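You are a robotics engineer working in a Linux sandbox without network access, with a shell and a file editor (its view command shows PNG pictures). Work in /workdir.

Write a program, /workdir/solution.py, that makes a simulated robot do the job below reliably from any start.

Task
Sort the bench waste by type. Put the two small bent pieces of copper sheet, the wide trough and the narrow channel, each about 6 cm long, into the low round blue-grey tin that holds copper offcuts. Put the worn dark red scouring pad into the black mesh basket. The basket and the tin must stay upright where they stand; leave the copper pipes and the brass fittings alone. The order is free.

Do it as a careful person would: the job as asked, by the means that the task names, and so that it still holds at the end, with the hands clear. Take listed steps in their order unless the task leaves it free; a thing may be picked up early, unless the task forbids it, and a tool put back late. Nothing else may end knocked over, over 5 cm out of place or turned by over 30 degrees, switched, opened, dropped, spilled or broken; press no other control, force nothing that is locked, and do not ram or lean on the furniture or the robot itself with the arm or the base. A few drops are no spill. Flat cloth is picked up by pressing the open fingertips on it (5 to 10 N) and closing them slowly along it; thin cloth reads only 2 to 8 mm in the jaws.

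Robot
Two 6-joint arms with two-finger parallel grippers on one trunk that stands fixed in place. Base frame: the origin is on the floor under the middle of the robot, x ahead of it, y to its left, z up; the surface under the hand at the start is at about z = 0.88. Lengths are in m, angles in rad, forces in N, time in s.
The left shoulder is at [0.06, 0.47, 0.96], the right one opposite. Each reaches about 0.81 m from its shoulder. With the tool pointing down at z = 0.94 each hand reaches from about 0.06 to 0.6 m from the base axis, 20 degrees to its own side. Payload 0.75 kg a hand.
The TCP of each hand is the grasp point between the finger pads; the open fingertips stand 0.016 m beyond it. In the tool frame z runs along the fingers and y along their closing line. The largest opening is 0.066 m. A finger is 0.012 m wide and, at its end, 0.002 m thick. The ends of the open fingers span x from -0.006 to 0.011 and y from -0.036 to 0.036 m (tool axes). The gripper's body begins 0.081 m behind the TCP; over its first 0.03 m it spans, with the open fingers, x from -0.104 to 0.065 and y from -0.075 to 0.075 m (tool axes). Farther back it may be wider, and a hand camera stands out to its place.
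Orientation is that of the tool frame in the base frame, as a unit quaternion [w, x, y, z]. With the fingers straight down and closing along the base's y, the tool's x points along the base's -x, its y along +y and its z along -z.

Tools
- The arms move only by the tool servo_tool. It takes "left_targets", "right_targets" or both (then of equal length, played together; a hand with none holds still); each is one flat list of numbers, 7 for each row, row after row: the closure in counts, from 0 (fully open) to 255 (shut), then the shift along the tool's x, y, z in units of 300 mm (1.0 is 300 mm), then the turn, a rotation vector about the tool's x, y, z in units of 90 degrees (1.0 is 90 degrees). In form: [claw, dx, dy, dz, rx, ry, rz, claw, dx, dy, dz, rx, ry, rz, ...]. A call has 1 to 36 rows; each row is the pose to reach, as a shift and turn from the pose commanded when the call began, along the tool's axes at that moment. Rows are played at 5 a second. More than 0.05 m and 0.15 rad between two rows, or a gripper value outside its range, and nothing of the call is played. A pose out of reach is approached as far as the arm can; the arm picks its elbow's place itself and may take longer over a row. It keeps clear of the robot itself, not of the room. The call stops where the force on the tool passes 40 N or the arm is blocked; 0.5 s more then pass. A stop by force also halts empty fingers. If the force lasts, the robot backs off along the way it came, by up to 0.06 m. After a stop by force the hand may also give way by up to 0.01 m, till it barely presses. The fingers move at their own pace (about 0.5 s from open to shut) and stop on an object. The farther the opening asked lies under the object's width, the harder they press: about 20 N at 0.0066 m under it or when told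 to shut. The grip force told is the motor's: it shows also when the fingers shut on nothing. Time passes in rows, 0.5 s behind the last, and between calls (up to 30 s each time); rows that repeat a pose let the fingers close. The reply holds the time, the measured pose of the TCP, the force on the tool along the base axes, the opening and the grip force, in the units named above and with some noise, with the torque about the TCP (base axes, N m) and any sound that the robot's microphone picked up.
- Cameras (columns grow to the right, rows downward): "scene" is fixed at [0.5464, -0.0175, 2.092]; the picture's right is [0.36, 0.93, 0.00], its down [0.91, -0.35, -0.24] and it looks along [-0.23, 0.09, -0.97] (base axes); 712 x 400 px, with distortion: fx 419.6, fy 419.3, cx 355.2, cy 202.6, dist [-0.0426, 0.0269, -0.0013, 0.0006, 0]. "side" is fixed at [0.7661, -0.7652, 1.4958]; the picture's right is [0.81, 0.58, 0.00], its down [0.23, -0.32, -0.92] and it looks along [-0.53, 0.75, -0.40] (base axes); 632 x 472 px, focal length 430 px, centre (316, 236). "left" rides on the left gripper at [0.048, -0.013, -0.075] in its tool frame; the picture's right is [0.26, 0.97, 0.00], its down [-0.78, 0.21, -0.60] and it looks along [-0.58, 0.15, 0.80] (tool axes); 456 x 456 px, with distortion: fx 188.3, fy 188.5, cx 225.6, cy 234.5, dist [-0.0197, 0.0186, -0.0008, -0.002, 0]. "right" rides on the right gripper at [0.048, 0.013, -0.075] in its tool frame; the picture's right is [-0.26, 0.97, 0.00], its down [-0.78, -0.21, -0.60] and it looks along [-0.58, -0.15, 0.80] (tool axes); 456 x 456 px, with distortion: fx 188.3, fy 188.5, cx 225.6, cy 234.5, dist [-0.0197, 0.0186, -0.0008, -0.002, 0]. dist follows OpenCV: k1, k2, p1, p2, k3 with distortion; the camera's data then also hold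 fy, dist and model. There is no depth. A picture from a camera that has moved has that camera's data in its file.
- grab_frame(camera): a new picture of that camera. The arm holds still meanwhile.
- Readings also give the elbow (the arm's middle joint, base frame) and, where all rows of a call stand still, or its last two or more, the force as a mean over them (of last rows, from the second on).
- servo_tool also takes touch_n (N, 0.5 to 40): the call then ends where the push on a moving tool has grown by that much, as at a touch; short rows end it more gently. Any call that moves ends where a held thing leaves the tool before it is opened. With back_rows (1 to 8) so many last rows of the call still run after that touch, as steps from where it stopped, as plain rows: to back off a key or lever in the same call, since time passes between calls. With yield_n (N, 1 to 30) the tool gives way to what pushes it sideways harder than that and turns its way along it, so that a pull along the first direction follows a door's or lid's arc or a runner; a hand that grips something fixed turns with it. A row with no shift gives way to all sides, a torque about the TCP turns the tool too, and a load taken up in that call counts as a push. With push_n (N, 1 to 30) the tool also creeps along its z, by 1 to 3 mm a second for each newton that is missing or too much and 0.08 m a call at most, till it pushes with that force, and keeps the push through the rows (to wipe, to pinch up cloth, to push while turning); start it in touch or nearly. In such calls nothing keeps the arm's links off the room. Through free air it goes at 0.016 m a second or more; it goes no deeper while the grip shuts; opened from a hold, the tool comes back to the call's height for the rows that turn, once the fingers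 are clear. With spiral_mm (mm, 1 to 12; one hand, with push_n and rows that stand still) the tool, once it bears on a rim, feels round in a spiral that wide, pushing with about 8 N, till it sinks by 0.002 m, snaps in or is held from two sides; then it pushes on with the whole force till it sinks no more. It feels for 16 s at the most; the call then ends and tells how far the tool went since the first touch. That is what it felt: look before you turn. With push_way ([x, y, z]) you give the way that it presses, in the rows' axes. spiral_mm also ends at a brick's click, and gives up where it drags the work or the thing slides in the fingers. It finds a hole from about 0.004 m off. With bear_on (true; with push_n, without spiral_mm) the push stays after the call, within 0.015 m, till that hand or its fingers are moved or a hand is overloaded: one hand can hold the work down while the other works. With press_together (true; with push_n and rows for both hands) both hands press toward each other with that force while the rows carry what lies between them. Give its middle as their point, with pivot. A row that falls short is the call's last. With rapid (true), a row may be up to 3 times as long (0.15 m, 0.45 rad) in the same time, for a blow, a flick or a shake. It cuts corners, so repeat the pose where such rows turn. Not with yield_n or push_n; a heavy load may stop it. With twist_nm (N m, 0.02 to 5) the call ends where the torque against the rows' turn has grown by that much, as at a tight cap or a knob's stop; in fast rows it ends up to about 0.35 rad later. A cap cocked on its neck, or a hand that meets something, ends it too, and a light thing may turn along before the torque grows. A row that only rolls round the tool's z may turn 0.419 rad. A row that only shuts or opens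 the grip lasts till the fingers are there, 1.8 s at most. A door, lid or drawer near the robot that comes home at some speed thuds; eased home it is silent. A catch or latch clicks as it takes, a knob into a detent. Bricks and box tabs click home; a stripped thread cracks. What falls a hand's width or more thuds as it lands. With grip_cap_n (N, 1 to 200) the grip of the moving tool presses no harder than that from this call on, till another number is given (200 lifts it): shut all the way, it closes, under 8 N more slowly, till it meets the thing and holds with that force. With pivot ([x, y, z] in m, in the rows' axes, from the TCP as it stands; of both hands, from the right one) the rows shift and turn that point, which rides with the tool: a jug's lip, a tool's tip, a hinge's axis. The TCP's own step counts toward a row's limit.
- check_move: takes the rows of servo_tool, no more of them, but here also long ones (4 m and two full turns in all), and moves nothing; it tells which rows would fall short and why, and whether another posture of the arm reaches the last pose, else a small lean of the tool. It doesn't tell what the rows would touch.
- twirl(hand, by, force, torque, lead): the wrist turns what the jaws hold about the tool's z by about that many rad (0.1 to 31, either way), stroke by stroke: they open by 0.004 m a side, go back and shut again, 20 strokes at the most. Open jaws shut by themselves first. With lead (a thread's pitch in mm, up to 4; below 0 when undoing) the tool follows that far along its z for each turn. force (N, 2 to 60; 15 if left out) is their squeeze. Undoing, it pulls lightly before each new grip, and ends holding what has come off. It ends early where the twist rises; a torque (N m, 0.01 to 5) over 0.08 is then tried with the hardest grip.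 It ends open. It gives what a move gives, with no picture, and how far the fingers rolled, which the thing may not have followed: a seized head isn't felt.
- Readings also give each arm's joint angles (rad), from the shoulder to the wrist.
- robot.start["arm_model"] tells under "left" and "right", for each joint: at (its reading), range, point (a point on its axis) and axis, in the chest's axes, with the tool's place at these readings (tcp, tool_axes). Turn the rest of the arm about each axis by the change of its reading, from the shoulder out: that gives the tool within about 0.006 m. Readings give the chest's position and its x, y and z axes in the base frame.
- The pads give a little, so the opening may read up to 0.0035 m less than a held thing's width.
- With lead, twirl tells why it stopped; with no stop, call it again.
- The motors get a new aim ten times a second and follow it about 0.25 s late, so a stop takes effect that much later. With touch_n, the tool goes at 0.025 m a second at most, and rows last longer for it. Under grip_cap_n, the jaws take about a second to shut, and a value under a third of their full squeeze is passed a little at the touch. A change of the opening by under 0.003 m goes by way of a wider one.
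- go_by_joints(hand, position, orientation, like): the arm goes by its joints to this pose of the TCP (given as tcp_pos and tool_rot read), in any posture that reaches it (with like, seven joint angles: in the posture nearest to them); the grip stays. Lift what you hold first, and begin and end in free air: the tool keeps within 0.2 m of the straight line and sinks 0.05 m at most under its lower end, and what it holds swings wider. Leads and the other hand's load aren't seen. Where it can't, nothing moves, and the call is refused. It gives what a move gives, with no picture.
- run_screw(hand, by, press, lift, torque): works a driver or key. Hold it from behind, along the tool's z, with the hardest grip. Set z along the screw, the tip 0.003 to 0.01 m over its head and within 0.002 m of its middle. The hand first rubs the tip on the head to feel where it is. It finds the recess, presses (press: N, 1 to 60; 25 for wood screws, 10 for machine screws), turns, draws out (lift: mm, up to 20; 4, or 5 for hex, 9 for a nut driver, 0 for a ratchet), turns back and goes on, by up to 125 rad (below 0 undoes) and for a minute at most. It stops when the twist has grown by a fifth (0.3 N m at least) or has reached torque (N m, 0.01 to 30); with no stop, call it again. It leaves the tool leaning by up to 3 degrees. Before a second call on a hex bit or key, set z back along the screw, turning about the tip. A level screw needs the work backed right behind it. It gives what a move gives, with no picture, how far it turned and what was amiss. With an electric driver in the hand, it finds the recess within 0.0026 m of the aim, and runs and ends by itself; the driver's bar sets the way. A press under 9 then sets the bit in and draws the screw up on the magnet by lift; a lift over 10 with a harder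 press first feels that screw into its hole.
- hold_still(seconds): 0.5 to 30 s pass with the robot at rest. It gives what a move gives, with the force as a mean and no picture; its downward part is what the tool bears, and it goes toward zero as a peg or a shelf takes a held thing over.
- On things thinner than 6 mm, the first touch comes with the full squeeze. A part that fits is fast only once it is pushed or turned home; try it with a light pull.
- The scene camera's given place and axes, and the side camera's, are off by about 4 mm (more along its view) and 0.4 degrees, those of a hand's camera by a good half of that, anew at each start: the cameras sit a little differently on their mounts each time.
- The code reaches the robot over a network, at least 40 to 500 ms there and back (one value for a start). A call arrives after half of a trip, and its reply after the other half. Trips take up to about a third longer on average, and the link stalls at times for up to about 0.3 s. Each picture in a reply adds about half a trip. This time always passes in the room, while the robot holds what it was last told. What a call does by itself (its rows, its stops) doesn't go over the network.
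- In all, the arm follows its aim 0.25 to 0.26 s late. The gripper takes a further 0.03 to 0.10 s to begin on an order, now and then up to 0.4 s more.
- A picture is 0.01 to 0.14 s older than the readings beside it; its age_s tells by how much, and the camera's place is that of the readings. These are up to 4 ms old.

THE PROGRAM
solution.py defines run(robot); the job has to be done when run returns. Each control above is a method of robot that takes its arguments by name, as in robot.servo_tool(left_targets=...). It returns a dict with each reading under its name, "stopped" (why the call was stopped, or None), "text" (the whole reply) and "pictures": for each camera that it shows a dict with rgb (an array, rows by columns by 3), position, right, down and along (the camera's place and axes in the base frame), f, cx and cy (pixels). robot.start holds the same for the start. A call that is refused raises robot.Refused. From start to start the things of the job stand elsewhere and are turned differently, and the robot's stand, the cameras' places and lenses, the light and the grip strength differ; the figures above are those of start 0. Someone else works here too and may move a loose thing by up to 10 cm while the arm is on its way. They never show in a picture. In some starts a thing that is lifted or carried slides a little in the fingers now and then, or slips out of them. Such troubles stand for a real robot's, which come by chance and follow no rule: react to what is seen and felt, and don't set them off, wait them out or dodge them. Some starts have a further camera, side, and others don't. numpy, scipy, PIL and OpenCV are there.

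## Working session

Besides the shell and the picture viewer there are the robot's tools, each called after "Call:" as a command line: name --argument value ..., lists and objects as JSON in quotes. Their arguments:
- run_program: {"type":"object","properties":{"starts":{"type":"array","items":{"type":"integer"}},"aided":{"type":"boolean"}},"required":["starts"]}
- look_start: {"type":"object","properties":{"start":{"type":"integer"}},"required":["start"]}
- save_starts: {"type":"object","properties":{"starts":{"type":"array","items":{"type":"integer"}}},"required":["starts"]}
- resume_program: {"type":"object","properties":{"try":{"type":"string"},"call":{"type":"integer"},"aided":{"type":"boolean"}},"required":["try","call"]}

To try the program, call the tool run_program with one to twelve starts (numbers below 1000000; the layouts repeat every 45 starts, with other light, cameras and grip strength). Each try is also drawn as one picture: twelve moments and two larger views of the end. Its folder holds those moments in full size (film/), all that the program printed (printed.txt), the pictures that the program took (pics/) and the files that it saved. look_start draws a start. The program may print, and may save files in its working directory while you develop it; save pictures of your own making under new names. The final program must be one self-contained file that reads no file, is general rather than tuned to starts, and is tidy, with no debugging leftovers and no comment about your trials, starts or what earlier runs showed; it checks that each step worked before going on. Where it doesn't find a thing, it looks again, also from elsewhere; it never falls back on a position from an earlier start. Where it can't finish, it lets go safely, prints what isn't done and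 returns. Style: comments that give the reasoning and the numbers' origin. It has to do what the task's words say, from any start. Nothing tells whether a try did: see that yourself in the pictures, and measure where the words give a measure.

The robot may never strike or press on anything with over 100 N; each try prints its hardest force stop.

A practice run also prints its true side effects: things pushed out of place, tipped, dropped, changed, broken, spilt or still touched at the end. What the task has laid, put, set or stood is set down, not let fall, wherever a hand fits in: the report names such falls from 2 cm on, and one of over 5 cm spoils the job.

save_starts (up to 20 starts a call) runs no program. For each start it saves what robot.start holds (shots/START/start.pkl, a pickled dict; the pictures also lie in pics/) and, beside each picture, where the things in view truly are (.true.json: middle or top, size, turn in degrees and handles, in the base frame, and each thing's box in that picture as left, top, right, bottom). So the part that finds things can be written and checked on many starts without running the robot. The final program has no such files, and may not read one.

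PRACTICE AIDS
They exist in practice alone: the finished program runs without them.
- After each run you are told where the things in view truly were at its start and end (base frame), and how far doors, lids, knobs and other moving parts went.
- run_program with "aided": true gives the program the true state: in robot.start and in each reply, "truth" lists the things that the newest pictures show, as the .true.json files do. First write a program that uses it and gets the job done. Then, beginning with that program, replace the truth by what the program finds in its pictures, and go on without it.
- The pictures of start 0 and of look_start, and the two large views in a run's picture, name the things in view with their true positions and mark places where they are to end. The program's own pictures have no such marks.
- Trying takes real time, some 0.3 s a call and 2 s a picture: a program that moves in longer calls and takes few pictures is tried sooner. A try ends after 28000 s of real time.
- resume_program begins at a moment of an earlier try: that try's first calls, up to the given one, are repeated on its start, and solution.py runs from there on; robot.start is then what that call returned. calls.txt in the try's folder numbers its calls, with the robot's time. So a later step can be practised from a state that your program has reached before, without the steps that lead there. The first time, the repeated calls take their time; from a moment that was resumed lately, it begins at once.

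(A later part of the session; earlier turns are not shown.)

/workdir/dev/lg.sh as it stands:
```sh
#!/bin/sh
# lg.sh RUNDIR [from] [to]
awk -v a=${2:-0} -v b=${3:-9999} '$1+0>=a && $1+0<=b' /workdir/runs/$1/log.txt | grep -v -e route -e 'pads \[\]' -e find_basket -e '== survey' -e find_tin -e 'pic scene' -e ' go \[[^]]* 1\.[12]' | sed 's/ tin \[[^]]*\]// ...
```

Call:
run_program --starts '[45,46,47,48,49,50,51,54,58,71]' --aided true

```text
start 45: the program ran to its end; ended at 151 s after 106 calls; force stops 0; side effects: none; picture: runs/031_start45/film.png
truly, at the start (base frame, m): copper trough middle [0.504, -0.043, 0.884], turned 49.0 degrees; scrap tin middle [0.371, -0.274, 0.903], turned 46.0 degrees; copper channel middle [0.572, -0.168, 0.884], turned 166.0 degrees; scouring pad middle [0.332, -0.093, 0.886]; waste paper basket middle [0.42, 0.159, 1.025], turned -6.0 degrees; wire brush middle [0.26, 0.52, 0.9], turned -88.0 degrees; copper boiler plate middle [0.499, 0.46, 0.883], turned -90.0 degrees; pipe offcut middle [0.383, -0.285, 0.887], turned 46.0 degrees; pipe offcut middle [0.371, -0.273, 0.887], turned 46.0 degrees; pipe offcut middle [0.359, -0.262, 0.887], turned 46.0 degrees; union nut on the gauge pipe middle [0.483, -0.306, 0.886], turned -89.0 degrees; steel cab side middle [0.497, 0.63, 0.881], turned -90.0 degrees; pressure gauge middle [0.552, -0.317, 0.89], turned -89.0 degrees; bent copper pipe middle [0.56, -0.383, 0.887], turned -90.0 degrees; thick copper pipe middle [0.544, -0.295, 0.887], turned -90.0 degrees; timer dial middle [0.621, 0.486, 0.918], turned to 0.0 degrees (shut 0.0, open 120.0)
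truly, at the end (base frame, m): copper trough middle [0.368, -0.273, 0.892], turned -5.0 degrees; scrap tin middle [0.371, -0.274, 0.903], turned 46.0 degrees; copper channel middle [0.378, -0.275, 0.897], turned -179.0 degrees; scouring pad middle [0.414, 0.21, 0.89]; waste paper basket middle [0.42, 0.159, 1.025], turned -6.0 degrees; wire brush middle [0.26, 0.52, 0.9], turned -88.0 degrees; vice jaw middle [0.214, 0.85, 0.948], slid to 0.0 (shut 0.0, open 0.08); steel cab side middle [0.497, 0.63, 0.881], turned -90.0 degrees; copper boiler plate middle [0.499, 0.46, 0.883], turned -90.0 degrees
truly, parts that move: timer dial turns from 0 (shut) to 120 (open) degrees: 0 at the start, 0 to 0 on the way, 0 at the end; vice jaw slides from 0 (shut) to 80 (open) mm: 0 at the start, 0 to 0 on the way, 0 at the end; valve adjuster turns from -180 (shut) to 180 (open) degrees: 0 at the start, 0 to 0 on the way, 0 at the end; valve adjuster turns from -180 (shut) to 180 (open) degrees: -0 at the start, -0 to -0 on the way, -0 at the end; valve adjuster turns from -180 (shut) to 180 (open) degrees: 0 at the start, 0 to 0 on the way, -0 at the end; start button slides from 0 (shut) to 3 (open) mm: -0 at the start, -0 to -0 on the way, -0 at the end; bath lid turns from 0 (shut) to 105 (open) degrees: -0 at the start, -0 to -0 on the way, -0 at the end
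Carrying the channel: stopped in row 1 (right hand): the held thing left the tool; the commanded pose is now the measured one.
All sorted.

start 46: the program ran to its end; ended at 243 s after 168 calls; force stops 0; side effects: none; picture: runs/031_start46/film.png
truly, at the start (base frame, m): copper trough middle [0.605, -0.065, 0.884], turned -87.0 degrees; scrap tin middle [0.373, -0.335, 0.903], turned -120.0 degrees; copper channel middle [0.532, -0.061, 0.884], turned 103.0 degrees; scouring pad middle [0.293, -0.137, 0.886]; waste paper basket middle [0.418, 0.136, 1.025], turned 89.0 degrees; wire brush middle [0.31, 0.57, 0.9], turned -88.0 degrees; pipe offcut middle [0.373, -0.336, 0.887], turned -120.0 degrees; pipe offcut middle [0.388, -0.344, 0.887], turned -120.0 degrees; pipe offcut middle [0.359, -0.327, 0.887], turned -120.0 degrees; copper boiler plate middle [0.549, 0.51, 0.883], turned -90.0 degrees; union nut on the bent pipe middle [0.575, -0.314, 0.885], turned -90.0 degrees; steel parts tray middle [0.59, -0.61, 0.891], turned 0.0 degrees; steel cab side middle [0.547, 0.68, 0.881], turned -90.0 degrees; pressure gauge middle [0.602, -0.267, 0.89], turned -89.0 degrees; bent copper pipe middle [0.61, -0.333, 0.887], turned -90.0 degrees; timer dial middle [0.671, 0.536, 0.918], turned to 0.0 degrees (shut 0.0, open 120.0)
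truly, at the end (base frame, m): copper trough middle [0.381, -0.336, 0.893], turned -26.0 degrees; scrap tin middle [0.373, -0.335, 0.903], turned -120.0 degrees; copper channel middle [0.375, -0.33, 0.896], turned 29.0 degrees; scouring pad middle [0.379, 0.154, 0.89]; waste paper basket middle [0.418, 0.136, 1.025], turned 89.0 degrees; wire brush middle [0.31, 0.57, 0.9], turned -88.0 degrees; pen middle [0.35, -0.83, 0.885], turned -85.0 degrees
truly, parts that move: timer dial turns from 0 (shut) to 120 (open) degrees: 0 at the start, 0 to 0 on the way, 0 at the end; vice jaw slides from 0 (shut) to 80 (open) mm: 0 at the start, 0 to 0 on the way, 0 at the end; valve adjuster turns from -180 (shut) to 180 (open) degrees: 0 at the start, 0 to 0 on the way, -0 at the end; valve adjuster turns from -180 (shut) to 180 (open) degrees: 0 at the start, 0 to 0 on the way, 0 at the end; valve adjuster turns from -180 (shut) to 180 (open) degrees: -0 at the start, -0 to -0 on the way, -0 at the end; bath lid turns from 0 (shut) to 105 (open) degrees: -0 at the start, -0 to -0 on the way, -0 at the end; valve lever turns from 0 (shut) to 60 (open) degrees: -0 at the start, -0 to -0 on the way, -0 at the end; pump lever turns from 0 (shut) to 30 (open) degrees: -0 at the start, -0 to -0 on the way, -0 at the end
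Looking again: stopped in row 4 (right hand): the held thing left the tool; the commanded pose is now the measured one.
Carrying the channel: stopped in row 5 (right hand): the held thing left the tool; the commanded pose is now the measured one.
Looking again: the channel was not delivered.
All sorted.

start 47: the program ran to its end; ended at 856 s after 387 calls; force stops 0; side effects: none; picture: runs/031_start47/film.png
truly, at the start (base frame, m): copper trough middle [0.511, 0.039, 0.884], turned 105.0 degrees; scrap tin middle [0.401, -0.325, 0.903], turned -15.0 degrees; copper channel middle [0.514, -0.04, 0.884], turned -61.0 degrees; scouring pad middle [0.296, -0.036, 0.886]; waste paper basket middle [0.427, 0.235, 1.025], turned -94.0 degrees; wire brush middle [0.26, 0.57, 0.9], turned -88.0 degrees; pipe offcut middle [0.397, -0.341, 0.887], turned -15.0 degrees; pipe offcut middle [0.402, -0.325, 0.887], turned -15.0 degrees; pipe offcut middle [0.406, -0.308, 0.887], turned -15.0 degrees; copper boiler plate middle [0.499, 0.51, 0.883], turned -90.0 degrees; union nut on the bent pipe middle [0.525, -0.314, 0.885], turned -90.0 degrees; steel parts tray middle [0.54, -0.61, 0.891], turned 0.0 degrees; union nut on the gauge pipe middle [0.483, -0.256, 0.886], turned -89.0 degrees; steel cab side middle [0.497, 0.68, 0.881], turned -90.0 degrees; timer dial middle [0.621, 0.536, 0.918], turned to 0.0 degrees (shut 0.0, open 120.0); bent copper pipe middle [0.56, -0.333, 0.887], turned -90.0 degrees
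truly, at the end (base frame, m): copper trough middle [0.511, 0.039, 0.884], turned 105.0 degrees; scrap tin middle [0.401, -0.325, 0.903], turned -15.0 degrees; copper channel middle [0.402, -0.327, 0.888], turned -17.0 degrees; scouring pad middle [0.45, 0.193, 0.89]; waste paper basket middle [0.494, 0.186, 1.025], turned -95.0 degrees; wire brush middle [0.26, 0.57, 0.9], turned -88.0 degrees; copper boiler plate middle [0.499, 0.51, 0.883], turned -90.0 degrees; pen middle [0.3, -0.83, 0.885], turned -85.0 degrees; steel cab side middle [0.497, 0.68, 0.881], turned -90.0 degrees; pipe offcut middle [0.397, -0.341, 0.887], turned -15.0 degrees; vice jaw middle [0.214, 0.9, 0.948], slid to 0.0 (shut 0.0, open 0.08); steel parts tray middle [0.54, -0.61, 0.891], turned 0.0 degrees; index card middle [0.385, -0.815, 0.88], turned -87.0 degrees; pump lever middle [0.584, -0.83, 1.033], turned to -0.0 degrees (shut 0.0, open 30.0)
truly, parts that move: timer dial turns from 0 (shut) to 120 (open) degrees: 0 at the start, 0 to 0 on the way, 0 at the end; vice jaw slides from 0 (shut) to 80 (open) mm: 0 at the start, 0 to 0 on the way, 0 at the end; pump lever turns from 0 (shut) to 30 (open) degrees: -0 at the start, -0 to -0 on the way, -0 at the end; valve adjuster turns from -180 (shut) to 180 (open) degrees: 0 at the start, 0 to 0 on the way, -0 at the end; bath lid turns from 0 (shut) to 105 (open) degrees: -0 at the start, -0 to -0 on the way, -0 at the end; valve adjuster turns from -180 (shut) to 180 (open) degrees: 0 at the start, 0 to 0 on the way, 0 at the end; valve adjuster turns from -180 (shut) to 180 (open) degrees: -0 at the start, -0 to -0 on the way, -0 at the end; valve spindle slides from 0 (shut) to 2 (open) mm: -0 at the start, -0 to -0 on the way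, -0 at the end
Looking again: the basket has been moved.
Looking again: the pad was not delivered.
Looking again: the trough lies out of reach.
Looking again: the trough lies out of reach.
Looking again: the trough lies out of reach.
Looking again: the trough lies out of reach.
Looking again: the trough lies out of reach.
Looking again: the trough lies out of reach.
Looking again: the channel lies out of reach.
Looking again: the trough lies out of reach.
Looking again: the trough lies out of reach.
Looking again: the trough lies out of reach.
Looking again: the trough lies out of reach.
Looking again: the trough lies out of reach.
Looking again: the trough lies out of reach.
Looking again: the trough lies out of reach.
Looking again: the trough lies out of reach.
Looking again: the trough lies out of reach.
Looking again: the trough lies out of reach.
Looking again: the trough lies out of reach.
Looking again: the trough lies out of reach.
Looking again: the trough lies out of reach.
Looking again: the channel lies out of reach.
Looking again: the trough lies out of reach.
Looking again: the channel lies out of reach.
Looking again: the channel lies out of reach.
Looking again: the trough lies out of reach.
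Not done: the trough still lies on the bench.

start 48: the program ran to its end; ended at 139 s after 90 calls; force stops 0; side effects: none; picture: runs/031_start48/film.png
truly, at the start (base frame, m): copper trough middle [0.483, -0.042, 0.884], turned 169.0 degrees; scrap tin middle [0.289, -0.224, 0.903], turned 43.0 degrees; copper channel middle [0.485, -0.127, 0.884], turned 64.0 degrees; scouring pad middle [0.256, -0.063, 0.886]; waste paper basket middle [0.36, 0.225, 1.025], turned 131.0 degrees; wire brush middle [0.26, 0.57, 0.9], turned -88.0 degrees; copper boiler plate middle [0.499, 0.51, 0.883], turned -90.0 degrees; pipe offcut middle [0.301, -0.236, 0.887], turned 43.0 degrees; pipe offcut middle [0.289, -0.223, 0.887], turned 43.0 degrees; pipe offcut middle [0.277, -0.211, 0.887], turned 43.0 degrees; steel parts tray middle [0.54, -0.61, 0.891], turned 0.0 degrees; union nut on the gauge pipe middle [0.483, -0.256, 0.886], turned -89.0 degrees; steel cab side middle [0.497, 0.68, 0.881], turned -90.0 degrees; timer dial middle [0.621, 0.536, 0.918], turned to 0.0 degrees (shut 0.0, open 120.0); bent copper pipe middle [0.56, -0.333, 0.887], turned -90.0 degrees; pressure gauge middle [0.552, -0.267, 0.89], turned -89.0 degrees
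truly, at the end (base frame, m): copper trough middle [0.294, -0.225, 0.888], turned 164.0 degrees; scrap tin middle [0.289, -0.225, 0.903], turned 43.0 degrees; copper channel middle [0.285, -0.227, 0.889], turned 33.0 degrees; scouring pad middle [0.316, 0.225, 0.89]; waste paper basket middle [0.36, 0.225, 1.025], turned 131.0 degrees; wire brush middle [0.26, 0.57, 0.9], turned -88.0 degrees; copper boiler plate middle [0.499, 0.51, 0.883], turned -90.0 degrees; steel cab side middle [0.497, 0.68, 0.881], turned -90.0 degrees; pen middle [0.3, -0.83, 0.885], turned -85.0 degrees; vice jaw middle [0.214, 0.9, 0.948], slid to 0.0 (shut 0.0, open 0.08); steel parts tray middle [0.54, -0.61, 0.891], turned 0.0 degrees; index card middle [0.385, -0.815, 0.88], turned -87.0 degrees; pump lever middle [0.584, -0.83, 1.033], turned to -0.0 degrees (shut 0.0, open 30.0)
truly, parts that move: timer dial turns from 0 (shut) to 120 (open) degrees: 0 at the start, 0 to 0 on the way, 0 at the end; vice jaw slides from 0 (shut) to 80 (open) mm: 0 at the start, 0 to 0 on the way, 0 at the end; pump lever turns from 0 (shut) to 30 (open) degrees: -0 at the start, -0 to -0 on the way, -0 at the end; bath lid turns from 0 (shut) to 105 (open) degrees: -0 at the start, -0 to -0 on the way, -0 at the end; valve adjuster turns from -180 (shut) to 180 (open) degrees: 0 at the start, 0 to 0 on the way, 0 at the end; valve adjuster turns from -180 (shut) to 180 (open) degrees: 0 at the start, 0 to 0 on the way, 0 at the end; valve adjuster turns from -180 (shut) to 180 (open) degrees: -0 at the start, -0 to -0 on the way, -0 at the end
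All sorted.

start 49: the program ran to its end; ended at 397 s after 223 calls; force stops 0; side effects: none; picture: runs/031_start49/film.png
truly, at the start (base frame, m): copper trough middle [0.551, 0.095, 0.884], turned 80.0 degrees; scrap tin middle [0.369, -0.144, 0.903], turned -1.0 degrees; copper channel middle [0.528, 0.009, 0.884], turned 171.0 degrees; scouring pad middle [0.338, 0.047, 0.886]; waste paper basket middle [0.438, 0.295, 1.025], turned -102.0 degrees; wire brush middle [0.31, 0.67, 0.9], turned -88.0 degrees; pen middle [0.35, -0.73, 0.885], turned -85.0 degrees; index card middle [0.435, -0.715, 0.88], turned -87.0 degrees; copper boiler plate middle [0.549, 0.61, 0.883], turned -90.0 degrees; steel parts tray middle [0.59, -0.51, 0.891], turned 0.0 degrees; pipe offcut middle [0.369, -0.16, 0.887], turned -1.0 degrees; pipe offcut middle [0.369, -0.143, 0.887], turned -1.0 degrees; pump lever middle [0.634, -0.73, 1.033], turned to -0.0 degrees (shut 0.0, open 30.0); pipe offcut middle [0.37, -0.126, 0.887], turned -1.0 degrees
truly, at the end (base frame, m): copper trough middle [0.369, -0.145, 0.895], turned 42.0 degrees; scrap tin middle [0.369, -0.144, 0.903], turned -1.0 degrees; copper channel middle [0.362, -0.144, 0.888], turned -179.0 degrees; scouring pad middle [0.397, 0.295, 0.89]; waste paper basket middle [0.438, 0.295, 1.025], turned -102.0 degrees; wire brush middle [0.31, 0.67, 0.9], turned -88.0 degrees; pen middle [0.35, -0.73, 0.885], turned -85.0 degrees; index card middle [0.435, -0.715, 0.88], turned -87.0 degrees; pump lever middle [0.634, -0.73, 1.033], turned to -0.0 degrees (shut 0.0, open 30.0)
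truly, parts that move: pump lever turns from 0 (shut) to 30 (open) degrees: -0 at the start, -0 to -0 on the way, -0 at the end; valve adjuster turns from -180 (shut) to 180 (open) degrees: 0 at the start, 0 to 0 on the way, -0 at the end; valve adjuster turns from -180 (shut) to 180 (open) degrees: 0 at the start, 0 to 0 on the way, 0 at the end; valve adjuster turns from -180 (shut) to 180 (open) degrees: -0 at the start, -0 to -0 on the way, -0 at the end; valve lever turns from 0 (shut) to 60 (open) degrees: -0 at the start, -0 to -0 on the way, -0 at the end
Looking again: the pad was not delivered.
Looking again: the pad was not delivered.
Looking again: the channel lies out of reach.
Looking again: the channel lies out of reach.
All sorted.

start 50: the program ran to its end; ended at 167 s after 91 calls; force stops 0; side effects: none; picture: runs/031_start50/film.png
truly, at the start (base frame, m): copper trough middle [0.584, -0.094, 0.884], turned 175.0 degrees; scrap tin middle [0.365, -0.333, 0.903], turned 24.0 degrees; copper channel middle [0.52, -0.12, 0.884], turned -90.0 degrees; scouring pad middle [0.31, -0.044, 0.886]; waste paper basket middle [0.378, 0.243, 1.025], turned -169.0 degrees; wire brush middle [0.31, 0.57, 0.9], turned -88.0 degrees; pipe offcut middle [0.372, -0.348, 0.887], turned 24.0 degrees; pipe offcut middle [0.365, -0.332, 0.887], turned 24.0 degrees; pipe offcut middle [0.358, -0.317, 0.887], turned 24.0 degrees; copper boiler plate middle [0.549, 0.51, 0.883], turned -90.0 degrees; union nut on the gauge pipe middle [0.533, -0.256, 0.886], turned -89.0 degrees; steel parts tray middle [0.59, -0.61, 0.891], turned 0.0 degrees; steel cab side middle [0.547, 0.68, 0.881], turned -90.0 degrees; pressure gauge middle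 [0.602, -0.267, 0.89], turned -89.0 degrees; bent copper pipe middle [0.61, -0.333, 0.887], turned -90.0 degrees; timer dial middle [0.671, 0.536, 0.918], turned to 0.0 degrees (shut 0.0, open 120.0)
truly, at the end (base frame, m): copper trough middle [0.356, -0.327, 0.893], turned 160.0 degrees; scrap tin middle [0.364, -0.333, 0.903], turned 24.0 degrees; copper channel middle [0.37, -0.349, 0.891], turned -145.0 degrees; scouring pad middle [0.353, 0.27, 0.89]; waste paper basket middle [0.378, 0.243, 1.025], turned -169.0 degrees; wire brush middle [0.31, 0.57, 0.9], turned -88.0 degrees; vice jaw middle [0.264, 0.9, 0.948], slid to 0.0 (shut 0.0, open 0.08); pen middle [0.35, -0.83, 0.885], turned -85.0 degrees; copper boiler plate middle [0.549, 0.51, 0.883], turned -90.0 degrees
truly, parts that move: timer dial turns from 0 (shut) to 120 (open) degrees: 0 at the start, 0 to 0 on the way, 0 at the end; vice jaw slides from 0 (shut) to 80 (open) mm: 0 at the start, 0 to 0 on the way, 0 at the end; valve adjuster turns from -180 (shut) to 180 (open) degrees: 0 at the start, 0 to 0 on the way, -0 at the end; valve adjuster turns from -180 (shut) to 180 (open) degrees: 0 at the start, 0 to 0 on the way, 0 at the end; valve adjuster turns from -180 (shut) to 180 (open) degrees: -0 at the start, -0 to -0 on the way, -0 at the end; valve spindle slides from 0 (shut) to 2 (open) mm: -0 at the start, -0 to -0 on the way, -0 at the end
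All sorted.

start 51: the program ran to its end; ended at 159 s after 91 calls; force stops 0; side effects: none; picture: runs/031_start51/film.png
truly, at the start (base frame, m): copper trough middle [0.494, -0.111, 0.884], turned -108.0 degrees; scrap tin middle [0.274, -0.427, 0.903], turned -67.0 degrees; copper channel middle [0.552, -0.231, 0.884], turned 126.0 degrees; scouring pad middle [0.275, -0.164, 0.886]; waste paper basket middle [0.448, 0.175, 1.025], turned -96.0 degrees; wire brush middle [0.26, 0.47, 0.9], turned -88.0 degrees; pipe offcut middle [0.29, -0.421, 0.887], turned -67.0 degrees; pipe offcut middle [0.275, -0.427, 0.887], turned -67.0 degrees; pipe offcut middle [0.259, -0.434, 0.887], turned -67.0 degrees; copper boiler plate middle [0.499, 0.41, 0.883], turned -90.0 degrees; steel cab side middle [0.497, 0.58, 0.881], turned -90.0 degrees; union nut on the bent pipe middle [0.525, -0.414, 0.885], turned -90.0 degrees; pressure gauge middle [0.552, -0.367, 0.89], turned -89.0 degrees; thick copper pipe middle [0.544, -0.345, 0.887], turned -90.0 degrees; bent copper pipe middle [0.56, -0.433, 0.887], turned -90.0 degrees; thin copper pipe middle [0.57, -0.351, 0.882], turned -90.0 degrees
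truly, at the end (base frame, m): copper trough middle [0.271, -0.427, 0.893], turned -49.0 degrees; scrap tin middle [0.274, -0.427, 0.903], turned -67.0 degrees; copper channel middle [0.269, -0.432, 0.895], turned -179.0 degrees; scouring pad middle [0.492, 0.165, 0.89]; waste paper basket middle [0.448, 0.175, 1.025], turned -96.0 degrees; wire brush middle [0.26, 0.47, 0.9], turned -88.0 degrees; vice jaw middle [0.214, 0.8, 0.948], slid to 0.0 (shut 0.0, open 0.08); steel cab side middle [0.497, 0.58, 0.881], turned -90.0 degrees
truly, parts that move: vice jaw slides from 0 (shut) to 80 (open) mm: 0 at the start, 0 to 0 on the way, 0 at the end; bath lid turns from 0 (shut) to 105 (open) degrees: -0 at the start, -0 to -0 on the way, -0 at the end; timer dial turns from 0 (shut) to 120 (open) degrees: 0 at the start, 0 to 0 on the way, 0 at the end; start button slides from 0 (shut) to 3 (open) mm: -0 at the start, -0 to -0 on the way, -0 at the end; valve adjuster turns from -180 (shut) to 180 (open) degrees: 0 at the start, 0 to 0 on the way, 0 at the end; valve adjuster turns from -180 (shut) to 180 (open) degrees: -0 at the start, -0 to -0 on the way, -0 at the end; valve adjuster turns from -180 (shut) to 180 (open) degrees: 0 at the start, 0 to 0 on the way, -0 at the end
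All sorted.

start 54: the program ran to its end; ended at 178 s after 109 calls; force stops 0; side effects: none; picture: runs/031_start54/film.png
truly, at the start (base frame, m): copper trough middle [0.535, -0.025, 0.884], turned 72.0 degrees; scrap tin middle [0.327, -0.132, 0.903], turned 106.0 degrees; copper channel middle [0.54, -0.139, 0.884], turned -22.0 degrees; scouring pad middle [0.444, -0.02, 0.886]; waste paper basket middle [0.405, 0.263, 1.025], turned 167.0 degrees; wire brush middle [0.31, 0.57, 0.9], turned -88.0 degrees; copper boiler plate middle [0.549, 0.51, 0.883], turned -90.0 degrees; union nut on the gauge pipe middle [0.533, -0.256, 0.886], turned -89.0 degrees; union nut on the bent pipe middle [0.575, -0.314, 0.885], turned -90.0 degrees; steel parts tray middle [0.59, -0.61, 0.891], turned 0.0 degrees; steel cab side middle [0.547, 0.68, 0.881], turned -90.0 degrees; pipe offcut middle [0.31, -0.137, 0.887], turned 106.0 degrees; pipe offcut middle [0.326, -0.132, 0.887], turned 106.0 degrees; pipe offcut middle [0.343, -0.127, 0.887], turned 106.0 degrees; pressure gauge middle [0.602, -0.267, 0.89], turned -89.0 degrees; bent copper pipe middle [0.61, -0.333, 0.887], turned -90.0 degrees
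truly, at the end (base frame, m): copper trough middle [0.329, -0.134, 0.893], turned 114.0 degrees; scrap tin middle [0.327, -0.132, 0.903], turned 106.0 degrees; copper channel middle [0.322, -0.129, 0.895], turned -16.0 degrees; scouring pad middle [0.37, 0.256, 0.89]; waste paper basket middle [0.405, 0.263, 1.025], turned 167.0 degrees; wire brush middle [0.31, 0.57, 0.9], turned -88.0 degrees; vice jaw middle [0.264, 0.9, 0.948], slid to 0.0 (shut 0.0, open 0.08); pen middle [0.35, -0.83, 0.885], turned -85.0 degrees; copper boiler plate middle [0.549, 0.51, 0.883], turned -90.0 degrees
truly, parts that move: vice jaw slides from 0 (shut) to 80 (open) mm: 0 at the start, 0 to 0 on the way, 0 at the end; bath lid turns from 0 (shut) to 105 (open) degrees: -0 at the start, -0 to -0 on the way, -0 at the end; timer dial turns from 0 (shut) to 120 (open) degrees: 0 at the start, 0 to 0 on the way, 0 at the end; start button slides from 0 (shut) to 3 (open) mm: -0 at the start, -0 to -0 on the way, -0 at the end; valve adjuster turns from -180 (shut) to 180 (open) degrees: 0 at the start, 0 to 0 on the way, 0 at the end; valve adjuster turns from -180 (shut) to 180 (open) degrees: -0 at the start, -0 to -0 on the way, -0 at the end; valve adjuster turns from -180 (shut) to 180 (open) degrees: 0 at the start, 0 to 0 on the way, 0 at the end
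All sorted.

start 58: the program ran to its end; ended at 239 s after 114 calls; force stops 0; side effects: none; picture: runs/031_start58/film.png
truly, at the start (base frame, m): copper trough middle [0.61, -0.007, 0.884], turned 30.0 degrees; scrap tin middle [0.387, -0.219, 0.903], turned 130.0 degrees; copper channel middle [0.577, -0.087, 0.884], turned -34.0 degrees; scouring pad middle [0.488, -0.086, 0.886]; waste paper basket middle [0.456, 0.203, 1.025], turned -92.0 degrees; wire brush middle [0.36, 0.62, 0.9], turned -88.0 degrees; pipe offcut middle [0.373, -0.23, 0.887], turned 130.0 degrees; pipe offcut middle [0.386, -0.219, 0.887], turned 130.0 degrees; pipe offcut middle [0.399, -0.208, 0.887], turned 130.0 degrees; copper boiler plate middle [0.599, 0.56, 0.883], turned -90.0 degrees; pen middle [0.4, -0.78, 0.885], turned -85.0 degrees; steel parts tray middle [0.64, -0.56, 0.891], turned 0.0 degrees; index card middle [0.485, -0.765, 0.88], turned -87.0 degrees
truly, at the end (base frame, m): copper trough middle [0.388, -0.224, 0.893], turned 12.0 degrees; scrap tin middle [0.387, -0.22, 0.903], turned 130.0 degrees; copper channel middle [0.395, -0.229, 0.899], turned -8.0 degrees; scouring pad middle [0.474, 0.174, 0.89]; waste paper basket middle [0.456, 0.203, 1.025], turned -92.0 degrees; wire brush middle [0.36, 0.62, 0.9], turned -88.0 degrees; pen middle [0.4, -0.78, 0.885], turned -85.0 degrees
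truly, parts that move: valve adjuster turns from -180 (shut) to 180 (open) degrees: 0 at the start, 0 to 0 on the way, -0 at the end; valve adjuster turns from -180 (shut) to 180 (open) degrees: 0 at the start, 0 to 0 on the way, 0 at the end; valve adjuster turns from -180 (shut) to 180 (open) degrees: -0 at the start, -0 to -0 on the way, -0 at the end; pump lever turns from 0 (shut) to 30 (open) degrees: -0 at the start, -0 to -0 on the way, -0 at the end
All sorted.

start 71: the program ran to its end; ended at 210 s after 121 calls; force stops 0; side effects: none; picture: runs/031_start71/film.png
truly, at the start (base frame, m): copper trough middle [0.484, 0.014, 0.884], turned 34.0 degrees; scrap tin middle [0.362, -0.259, 0.903], turned -94.0 degrees; copper channel middle [0.502, -0.082, 0.884], turned 143.0 degrees; scouring pad middle [0.358, 0.03, 0.886]; waste paper basket middle [0.402, 0.277, 1.025], turned -17.0 degrees; wire brush middle [0.26, 0.62, 0.9], turned -88.0 degrees; pipe offcut middle [0.346, -0.258, 0.887], turned -94.0 degrees; pipe offcut middle [0.362, -0.259, 0.887], turned -94.0 degrees; copper boiler plate middle [0.499, 0.56, 0.883], turned -90.0 degrees; pipe offcut middle [0.379, -0.261, 0.887], turned -94.0 degrees; steel parts tray middle [0.54, -0.56, 0.891], turned 0.0 degrees; pen middle [0.3, -0.78, 0.885], turned -85.0 degrees; union nut on the bent pipe middle [0.525, -0.264, 0.885], turned -90.0 degrees; index card middle [0.385, -0.765, 0.88], turned -87.0 degrees; timer dial middle [0.621, 0.586, 0.918], turned to 0.0 degrees (shut 0.0, open 120.0); steel cab side middle [0.497, 0.73, 0.881], turned -90.0 degrees
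truly, at the end (base frame, m): copper trough middle [0.364, -0.255, 0.893], turned -10.0 degrees; scrap tin middle [0.361, -0.26, 0.903], turned -94.0 degrees; copper channel middle [0.359, -0.249, 0.901], turned 173.0 degrees; scouring pad middle [0.362, 0.269, 0.89]; waste paper basket middle [0.402, 0.277, 1.025], turned -17.0 degrees; wire brush middle [0.26, 0.62, 0.9], turned -88.0 degrees; pen middle [0.3, -0.78, 0.885], turned -85.0 degrees; copper boiler plate middle [0.499, 0.56, 0.883], turned -90.0 degrees; index card middle [0.385, -0.765, 0.88], turned -87.0 degrees; pump lever middle [0.584, -0.78, 1.033], turned to -0.0 degrees (shut 0.0, open 30.0); steel parts tray middle [0.54, -0.56, 0.891], turned 0.0 degrees; steel cab side middle [0.497, 0.73, 0.881], turned -90.0 degrees
truly, parts that move: timer dial turns from 0 (shut) to 120 (open) degrees: 0 at the start, 0 to 0 on the way, 0 at the end; pump lever turns from 0 (shut) to 30 (open) degrees: -0 at the start, -0 to -0 on the way, -0 at the end; valve adjuster turns from -180 (shut) to 180 (open) degrees: 0 at the start, 0 to 0 on the way, 0 at the end; valve adjuster turns from -180 (shut) to 180 (open) degrees: 0 at the start, 0 to 0 on the way, 0 at the end; valve adjuster turns from -180 (shut) to 180 (open) degrees: -0 at the start, -0 to -0 on the way, -0 at the end; bath lid turns from 0 (shut) to 105 (open) degrees: -0 at the start, -0 to -0 on the way, -0 at the end; valve lever turns from 0 (shut) to 60 (open) degrees: -0 at the start, -0 to -0 on the way, -0 at the end
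Looking again: the pad was not delivered.
All sorted.
```

```bash
cd /workdir; wc -l dev/src/*.py; sh dev/lg.sh 031_start47 | head -150
```

```text
   63 dev/src/a_head.py
  227 dev/src/b_vision.py
  121 dev/src/c_body.py
  111 dev/src/d_room.py
  181 dev/src/e_plan.py
  150 dev/src/f_arm.py
  344 dev/src/g_job.py
   84 dev/src/z_debug.py
 1281 total
 5.6 pieces [trough(0.5025 0.0300 a170 s0.83), channel(0.5075 -0.0525 a130 s0.80)] 
 5.6 pads [pad(0.2875 -0.0475 a132 s0.80)] 
 5.6 plan_grip Touch(left c0.02 tilt45 hd-48 d0.421 gap0.066) 
 5.6 == carry pad(0.2875 -0.0475 a132 s0.80) Touch(left c0.02 tilt45 hd-48 d0.421 gap0.066)
 12.9 PRINT Looking again: the basket has been moved.
 16.3 pieces [trough(0.5025 0.0300 a170 s0.84), channel(0.5075 -0.0525 a130 s0.80)] 
 16.3 pads [pad(0.2875 -0.0450 a132 s0.81)] 
 16.3 plan_grip Touch(left c0.02 tilt45 hd-48 d0.418 gap0.066) 
 16.3 == carry pad(0.2875 -0.0450 a132 s0.81) Touch(left c0.02 tilt45 hd-48 d0.418 gap0.066)
 24.7 l go [ 0.218 -0.007 0.969] err [-2. 1. -4.] F [ 1. -2. 6.] g 0.0659 
 24.7 pic left call 16 trough [0.511, 0.039, 0.884] channel [0.514, -0.04, 0.884]
 24.7 pads [pad(0.2950 -0.0360 a135 s0.90)] 
 24.7 plan_grip Touch(left c0.02 tilt45 hd-45 d0.416 gap0.066) 
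 26.2 l go [ 0.265 -0.037 0.916] err [-1. 0. -3.] F [-2. 3. 5.] g 0.0659 
 26.2 pic left call 18 trough [0.511, 0.039, 0.884] channel [0.514, -0.04, 0.884]
 26.2 near_corner pad(0.3011 -0.0385 a135 s0.90) 
 26.2 plan_grip Touch(left c0.02 tilt45 hd-45 d0.417 gap0.066) 
 27.6 l go [ 0.27 -0.037 0.901] err [ 0. -2. 4.] F [-4. 9. 4.] g 0.0659 
 34.7 l land [ 0.272 -0.039 0.886] low 0.872 900.8 897.0 893.8 891.8 888.6 887.3 886.7 885.8 885.3 885.8 F [-2. 4. 10.]
 48.9 l jaws [ 0.289 -0.026 0.887] F [-2. -6. 12.] g 0.0065 11.7
 50.7 l go [ 0.293 -0.026 0.978] err [ 3. 4. -13.] F [ 3. -12. -6.] g 0.0028 
 51.9 l go [ 0.274 -0.034 0.994] err [ 3. 4. -1.] F [ 1. -1. -8.] g 0.0028 
 53.7 l go [ 0.269 -0.038 0.906] err [-1. -2. -0.] F [-3. 14. 2.] g 0.0028 
 56.1 l jaws [ 0.268 -0.038 0.905] F [ 1. -0. 1.] g 0.0659 0.0
 56.1 PRINT Looking again: the pad was not delivered.
 57.3 l go [ 0.269 -0.042 0.953] err [-1. -2. 3.] F [-0. -9. -5.] g 0.0659 
 68.1 pieces [trough(0.5025 0.0300 a170 s0.84), channel(0.5075 -0.0525 a130 s0.80)] 
 68.1 pads [pad(0.2800 -0.0475 a137 s0.81)] 
 68.1 plan_grip Touch(left c0.04 tilt38 hd-43 d0.447 gap0.066) 
 68.1 == carry pad(0.2800 -0.0475 a137 s0.81) Touch(left c0.04 tilt38 hd-43 d0.447 gap0.066)
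 76.9 l go [ 0.223 -0.028 0.969] err [ 2. -2. -1.] F [-2. 14. -1.] g 0.0659 
 76.9 pic left call 44 trough [0.511, 0.039, 0.884] channel [0.514, -0.04, 0.884]
 76.9 pads [pad(0.2860 -0.0370 a139 s0.90)] 
 76.9 plan_grip Touch(left c0.05 tilt38 hd-41 d0.441 gap0.066) 
 78.1 l go [ 0.252 -0.039 0.918] err [-5. 0. -1.] F [-1. -2. 6.] g 0.0659 
 78.1 pic left call 46 trough [0.511, 0.039, 0.884] channel [0.514, -0.04, 0.884]
 78.1 near_corner pad(0.2901 -0.0376 a139 s0.90) 
 78.1 plan_grip Touch(left c0.05 tilt38 hd-41 d0.442 gap0.066) 
 79.5 l go [ 0.263 -0.038 0.898] err [ 4. -1. 2.] F [-3. 10. 2.] g 0.0659 
 86.0 l land [ 0.264 -0.038 0.884] low 0.872 898.3 895.5 891.9 889.5 886.9 885.6 884.6 884.1 884.1 F [-0. -2. 9.]
100.2 l jaws [ 0.28 -0.022 0.885] F [-2. -5. 12.] g 0.0077 15.3
102.0 l go [ 0.282 -0.022 0.981] err [ 1. 4. -11.] F [ 5. -15. -4.] g 0.0071 
102.0 == put_in_basket
102.0 plan_descent arr(17, 6) 
109.6 l go [0.399 0.138 1.411] err [ 2. -2. -4.] F [ 8. -13. 14.] g 0.0071 
113.4 l go [0.488 0.177 1.307] err [0. 2. 7.] F [-14. 9. -19.] g 0.0071 
120.7 l go [0.482 0.181 1.003] err [ 3. 0. -2.] F [-18. 14. -8.] g 0.007 
122.9 l jaws [0.482 0.181 1.003] F [ 3. -4. 3.] g 0.0256 0.1
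133.1 pieces [trough(0.5025 0.0300 a170 s0.84), channel(0.5075 -0.0525 a130 s0.80)] 
133.1 plan_grip Touch(none) 
133.1 plan_slide Touch(right c0.52 tilt50 hd73 d0.545 gap0.003 by [-0.175 -0.025]) 1.8s
133.1 == slide trough(0.5025 0.0300 a170 s0.84) Touch(right c0.52 tilt50 hd73 d0.545 gap0.003 by [-0.175 -0.025])
142.7 r go [ 0.505 -0.023 0.969] err [-1. 1. -4.] F [-18. -15. -4.] g 0.0452 
142.7 pic right call 76 trough [0.511, 0.039, 0.884] channel [0.514, -0.04, 0.884]
142.7 pieces [trough(0.5130 0.0465 a160 s0.95), channel(0.5025 -0.0090 a65 s0.20)] 
142.7 plan_slide Touch(none) 1.6s
142.7 PRINT Looking again: the trough lies out of reach.
151.8 pieces [trough(0.5025 0.0300 a170 s0.84), channel(0.5075 -0.0525 a130 s0.80)] 
151.8 plan_grip Touch(none) 
151.8 plan_slide Touch(right c0.67 tilt50 hd73 d0.545 gap0.003 by [-0.175 -0.025]) 1.9s
151.8 == slide trough(0.5025 0.0300 a170 s0.84) Touch(right c0.67 tilt50 hd73 d0.545 gap0.003 by [-0.175 -0.025])
161.3 r go [ 0.503 -0.022 0.969] err [-3. 2. -4.] F [-17. -14. -4.] g 0.0452 
161.3 pic right call 84 trough [0.511, 0.039, 0.884] channel [0.514, -0.04, 0.884]
161.3 pieces [trough(0.5130 0.0465 a160 s0.94), channel(0.5025 -0.0090 a65 s0.20)] 
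161.3 plan_slide Touch(none) 6.9s
161.3 PRINT Looking again: the trough lies out of reach.
175.7 pieces [trough(0.5025 0.0300 a170 s0.84), channel(0.5075 -0.0525 a130 s0.80)] 
175.7 plan_grip Touch(none) 
175.7 plan_slide Touch(right c0.72 tilt50 hd48 d0.524 gap0.003 by [-0.175 0. ]) 4.9s
175.7 == slide trough(0.5025 0.0300 a170 s0.84) Touch(right c0.72 tilt50 hd48 d0.524 gap0.003 by [-0.175 0. ])
189.0 r go [ 0.477 -0.009 0.969] err [-3. 1. -4.] F [-14. -15. -3.] g 0.045 
189.0 pic right call 92 trough [0.511, 0.039, 0.884] channel [0.514, -0.04, 0.884]
189.0 pieces [trough(0.5085 0.0405 a160 s0.89), trough(0.4905 0.0240 a75 s0.16)] 
189.0 plan_slide Touch(right c0.98 tilt50 hd74 d0.556 gap0.003 by [-0.2 -0.025]) 2.0s
194.8 r go [ 0.513 -0.014 0.972] err [ 1. -1. -0.] F [-20. -16. -5.] g 0.045 
194.8 pic right call 95 trough [0.511, 0.039, 0.884] channel [0.514, -0.04, 0.884]
194.8 pieces [trough(0.5100 0.0465 a160 s0.96), trough(0.5070 0.0705 a65 s0.15)] 1.4s
194.8 plan_slide Touch(none) 4.5s
194.8 PRINT Looking again: the trough lies out of reach.
208.0 pieces [trough(0.5025 0.0300 a170 s0.84), channel(0.5075 -0.0525 a130 s0.80)] 
208.0 plan_grip Touch(none) 
208.0 plan_slide Touch(right c0.72 tilt50 hd48 d0.524 gap0.003 by [-0.175 0. ]) 2.2s
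208.0 == slide trough(0.5025 0.0300 a170 s0.84) Touch(right c0.72 tilt50 hd48 d0.524 gap0.003 by [-0.175 0. ])
218.6 r go [ 0.479 -0.006 0.974] err [-0. 4. 1.] F [-13. -15. -3.] g 0.0449 
218.6 pic right call 103 trough [0.511, 0.039, 0.884] channel [0.514, -0.04, 0.884]
218.6 pieces [trough(0.5085 0.0390 a160 s0.90), trough(0.4905 0.0225 a80 s0.14)] 1.3s
218.6 plan_slide Touch(right c1.10 tilt50 hd74 d0.555 gap0.003 by [-0.2 -0.025]) 2.4s
225.6 r go [ 0.513 -0.019 0.969] err [ 1. -4. -4.] F [-18. -16. -4.] g 0.0449 
225.6 pic right call 106 trough [0.511, 0.039, 0.884] channel [0.514, -0.04, 0.884]
225.6 pieces [trough(0.5115 0.0480 a160 s0.95), channel(0.5220 0.0210 a65 s0.17)] 1.0s
225.6 plan_slide Touch(none) 1.9s
225.6 PRINT Looking again: the trough lies out of reach.
235.7 pieces [trough(0.5025 0.0300 a170 s0.84), channel(0.5075 -0.0525 a130 s0.80)] 1.2s
235.7 plan_grip Touch(right c0.33 tilt44 hd-260 d0.554 gap0.062) 
235.7 plan_slide Touch(right c0.27 tilt33 hd43 d0.523 gap0.003 by [-0.075 -0.05 ]) 7.4s
235.7 == slide channel(0.5075 -0.0525 a130 s0.80) Touch(right c0.27 tilt33 hd43 d0.523 gap0.003 by [-0.075 -0.05 ])
251.6 r go [ 0.503 -0.056 0.967] err [-2. 0. -3.] F [-14. -14. -2.] g 0.0453 
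251.6 pic right call 114 trough [0.511, 0.039, 0.884] channel [0.514, -0.04, 0.884]
251.6 pieces [channel(0.5090 -0.0375 a125 s0.96), channel(0.5165 -0.0210 a15 s0.26)] 
251.6 plan_slide Touch(right c0.28 tilt33 hd44 d0.534 gap0.003 by [-0.075 -0.05 ]) 1.6s
255.3 r go [ 0.525 -0.026 0.919] err [ 1. -0. 0.] F [-16. -16. -2.] g 0.0453 
255.3 pic right call 116 trough [0.511, 0.039, 0.884] channel [0.514, -0.04, 0.884]
255.3 pieces [channel(0.5105 -0.0405 a125 s0.94), channel(0.5360 -0.0495 a20 s0.27)] 1.3s
255.3 plan_slide Touch(right c0.28 tilt33 hd44 d0.534 gap0.003 by [-0.075 -0.05 ]) 3.4s
261.3 r go [ 0.524 -0.028 0.897] err [-1. 1. 0.] F [3. 6. 6.] g 0.0039 
265.3 r land [ 0.524 -0.029 0.887] low 0.871 896.8 890.2 887.9 887.8 887.4 887.4 F [-4. -4. 3.]
270.7 r go [ 0.457 -0.074 0.887] err [8. 5. 1.] F [14. 12. 10.] g 0.0036 press
272.1 r go [ 0.453 -0.074 0.922] err [ -6. -3. -28.] F [ 7. 5. -6.] g 0.0039 
278.1 pieces [trough(0.5025 0.0300 a170 s0.84), channel(0.4350 -0.0975 a130 s0.80)] 
278.1 plan_grip Touch(right c0.00 tilt0 hd-50 d0.546 gap0.051) 
278.1 == carry channel(0.4350 -0.0975 a130 s0.80) Touch(right c0.00 tilt0 hd-50 d0.546 gap0.051)
285.8 r go [ 0.44 -0.093 0.962] err [ 0. 1. -3.] F [-16. -14. -5.] g 0.051 
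285.8 pic right call 132 trough [0.511, 0.039, 0.884] channel [0.442, -0.087, 0.884]
285.8 pieces [channel(0.4380 -0.0840 a130 s0.94), channel(0.4470 -0.0705 a10 s0.22)] 
285.8 plan_grip Touch(right c0.03 tilt0 hd-50 d0.557 gap0.051) 
287.9 r go [ 0.439 -0.082 0.914] err [-1. -1. -1.] F [-17. -19. -5.] g 0.051 
287.9 pic right call 134 trough [0.511, 0.039, 0.884] channel [0.442, -0.087, 0.884]
287.9 pieces [channel(0.4395 -0.0870 a130 s0.94), channel(0.4485 -0.0735 a10 s0.22)] 1.0s
287.9 plan_grip Touch(right c0.03 tilt0 hd-50 d0.556 gap0.051) 
290.2 r go [ 0.44 -0.082 0.894] err [1. 2. 1.] F [-1. 1. 4.] g 0.051 
295.3 r land [ 0.438 -0.085 0.881] low 0.868 893.8 888.1 882.8 881.9 881.1 881.0 881.1 F [-6. -5. 2.]
297.1 r jaws [ 0.438 -0.085 0.881] F [-10. -8. 1.] g 0.015 31.9
298.7 r go [ 0.443 -0.081 0.96 ] err [ 1. -1. 4.] F [ 7. 8. -4.] g 0.015 
298.7 == put_in_tin
301.3 r go [ 0.408 -0.336 0.97 ] err [ 1. 1. -0.] F [14. 6. 3.] g 0.0152 
301.3 pic right call 146 trough [0.511, 0.039, 0.884] channel [0.413, -0.338, 0.972]
301.3 tin_below [[ 0.4 -0.322 0.88 ], 0.770] 
301.3 in_hand [True, -0.000] 
304.3 r go [ 0.4 -0.322 0.91 ] err [-0. -1. -1.] F [3. 1. 6.] g 0.0152 
306.7 r land [ 0.397 -0.324 0.897] low 0.896 910.4 905.6 902.3 897.5 F [-4. -1. 1.]
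308.1 r jaws [ 0.396 -0.324 0.896] F [-3. 0. 2.] g 0.0272 0.1
310.1 r go [ 0.397 -0.324 0.969] err [ 1. -0. 3.] F [-2. -1. -8.] g 0.0272 
313.3 pieces [trough(0.5025 0.0300 a170 s0.84), channel(0.4700 0.4850 a160 s0.36)] 
313.3 plan_grip Touch(none) 
313.3 plan_slide Touch(right c0.73 tilt50 hd48 d0.524 gap0.003 by [-0.175 0. ]) 2.5s
313.3 == slide trough(0.5025 0.0300 a170 s0.84) Touch(right c0.73 tilt50 hd48 d0.524 gap0.003 by [-0.175 0. ])
324.1 r go [ 0.482 -0.009 0.971] err [ 3. 1. -2.] F [-13. -14. -2.] g 0.0449 
324.1 pic right call 158 trough [0.511, 0.039, 0.884] channel [0.402, -0.327, 0.888]
324.1 pieces [trough(0.5085 0.0405 a160 s0.90), trough(0.5055 0.0645 a65 s0.15)] 1.5s
324.1 plan_slide Touch(right c1.28 tilt50 hd74 d0.556 gap0.003 by [-0.2 -0.025]) 2.3s
330.9 r go [ 0.51 -0.014 0.971] err [-2. -1. -2.] F [-20. -17. -6.] g 0.0449 
330.9 pic right call 161 trough [0.511, 0.039, 0.884] channel [0.402, -0.327, 0.888]
330.9 pieces [trough(0.5115 0.0465 a160 s0.96), channel(0.5220 0.0195 a65 s0.16)] 1.1s
330.9 plan_slide Touch(none) 2.5s
330.9 PRINT Looking again: the trough lies out of reach.
341.5 pieces [trough(0.5025 0.0300 a170 s0.84), channel(0.4700 0.4850 a160 s0.36)] 
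341.5 plan_grip Touch(none) 
341.5 plan_slide Touch(right c0.73 tilt50 hd48 d0.524 gap0.003 by [-0.175 0. ]) 1.9s
341.5 == slide trough(0.5025 0.0300 a170 s0.84) Touch(right c0.73 tilt50 hd48 d0.524 gap0.003 by [-0.175 0. ])
351.2 r go [ 0.479 -0.007 0.975] err [-1. 3. 2.] F [-14. -17. -4.] g 0.045 
```

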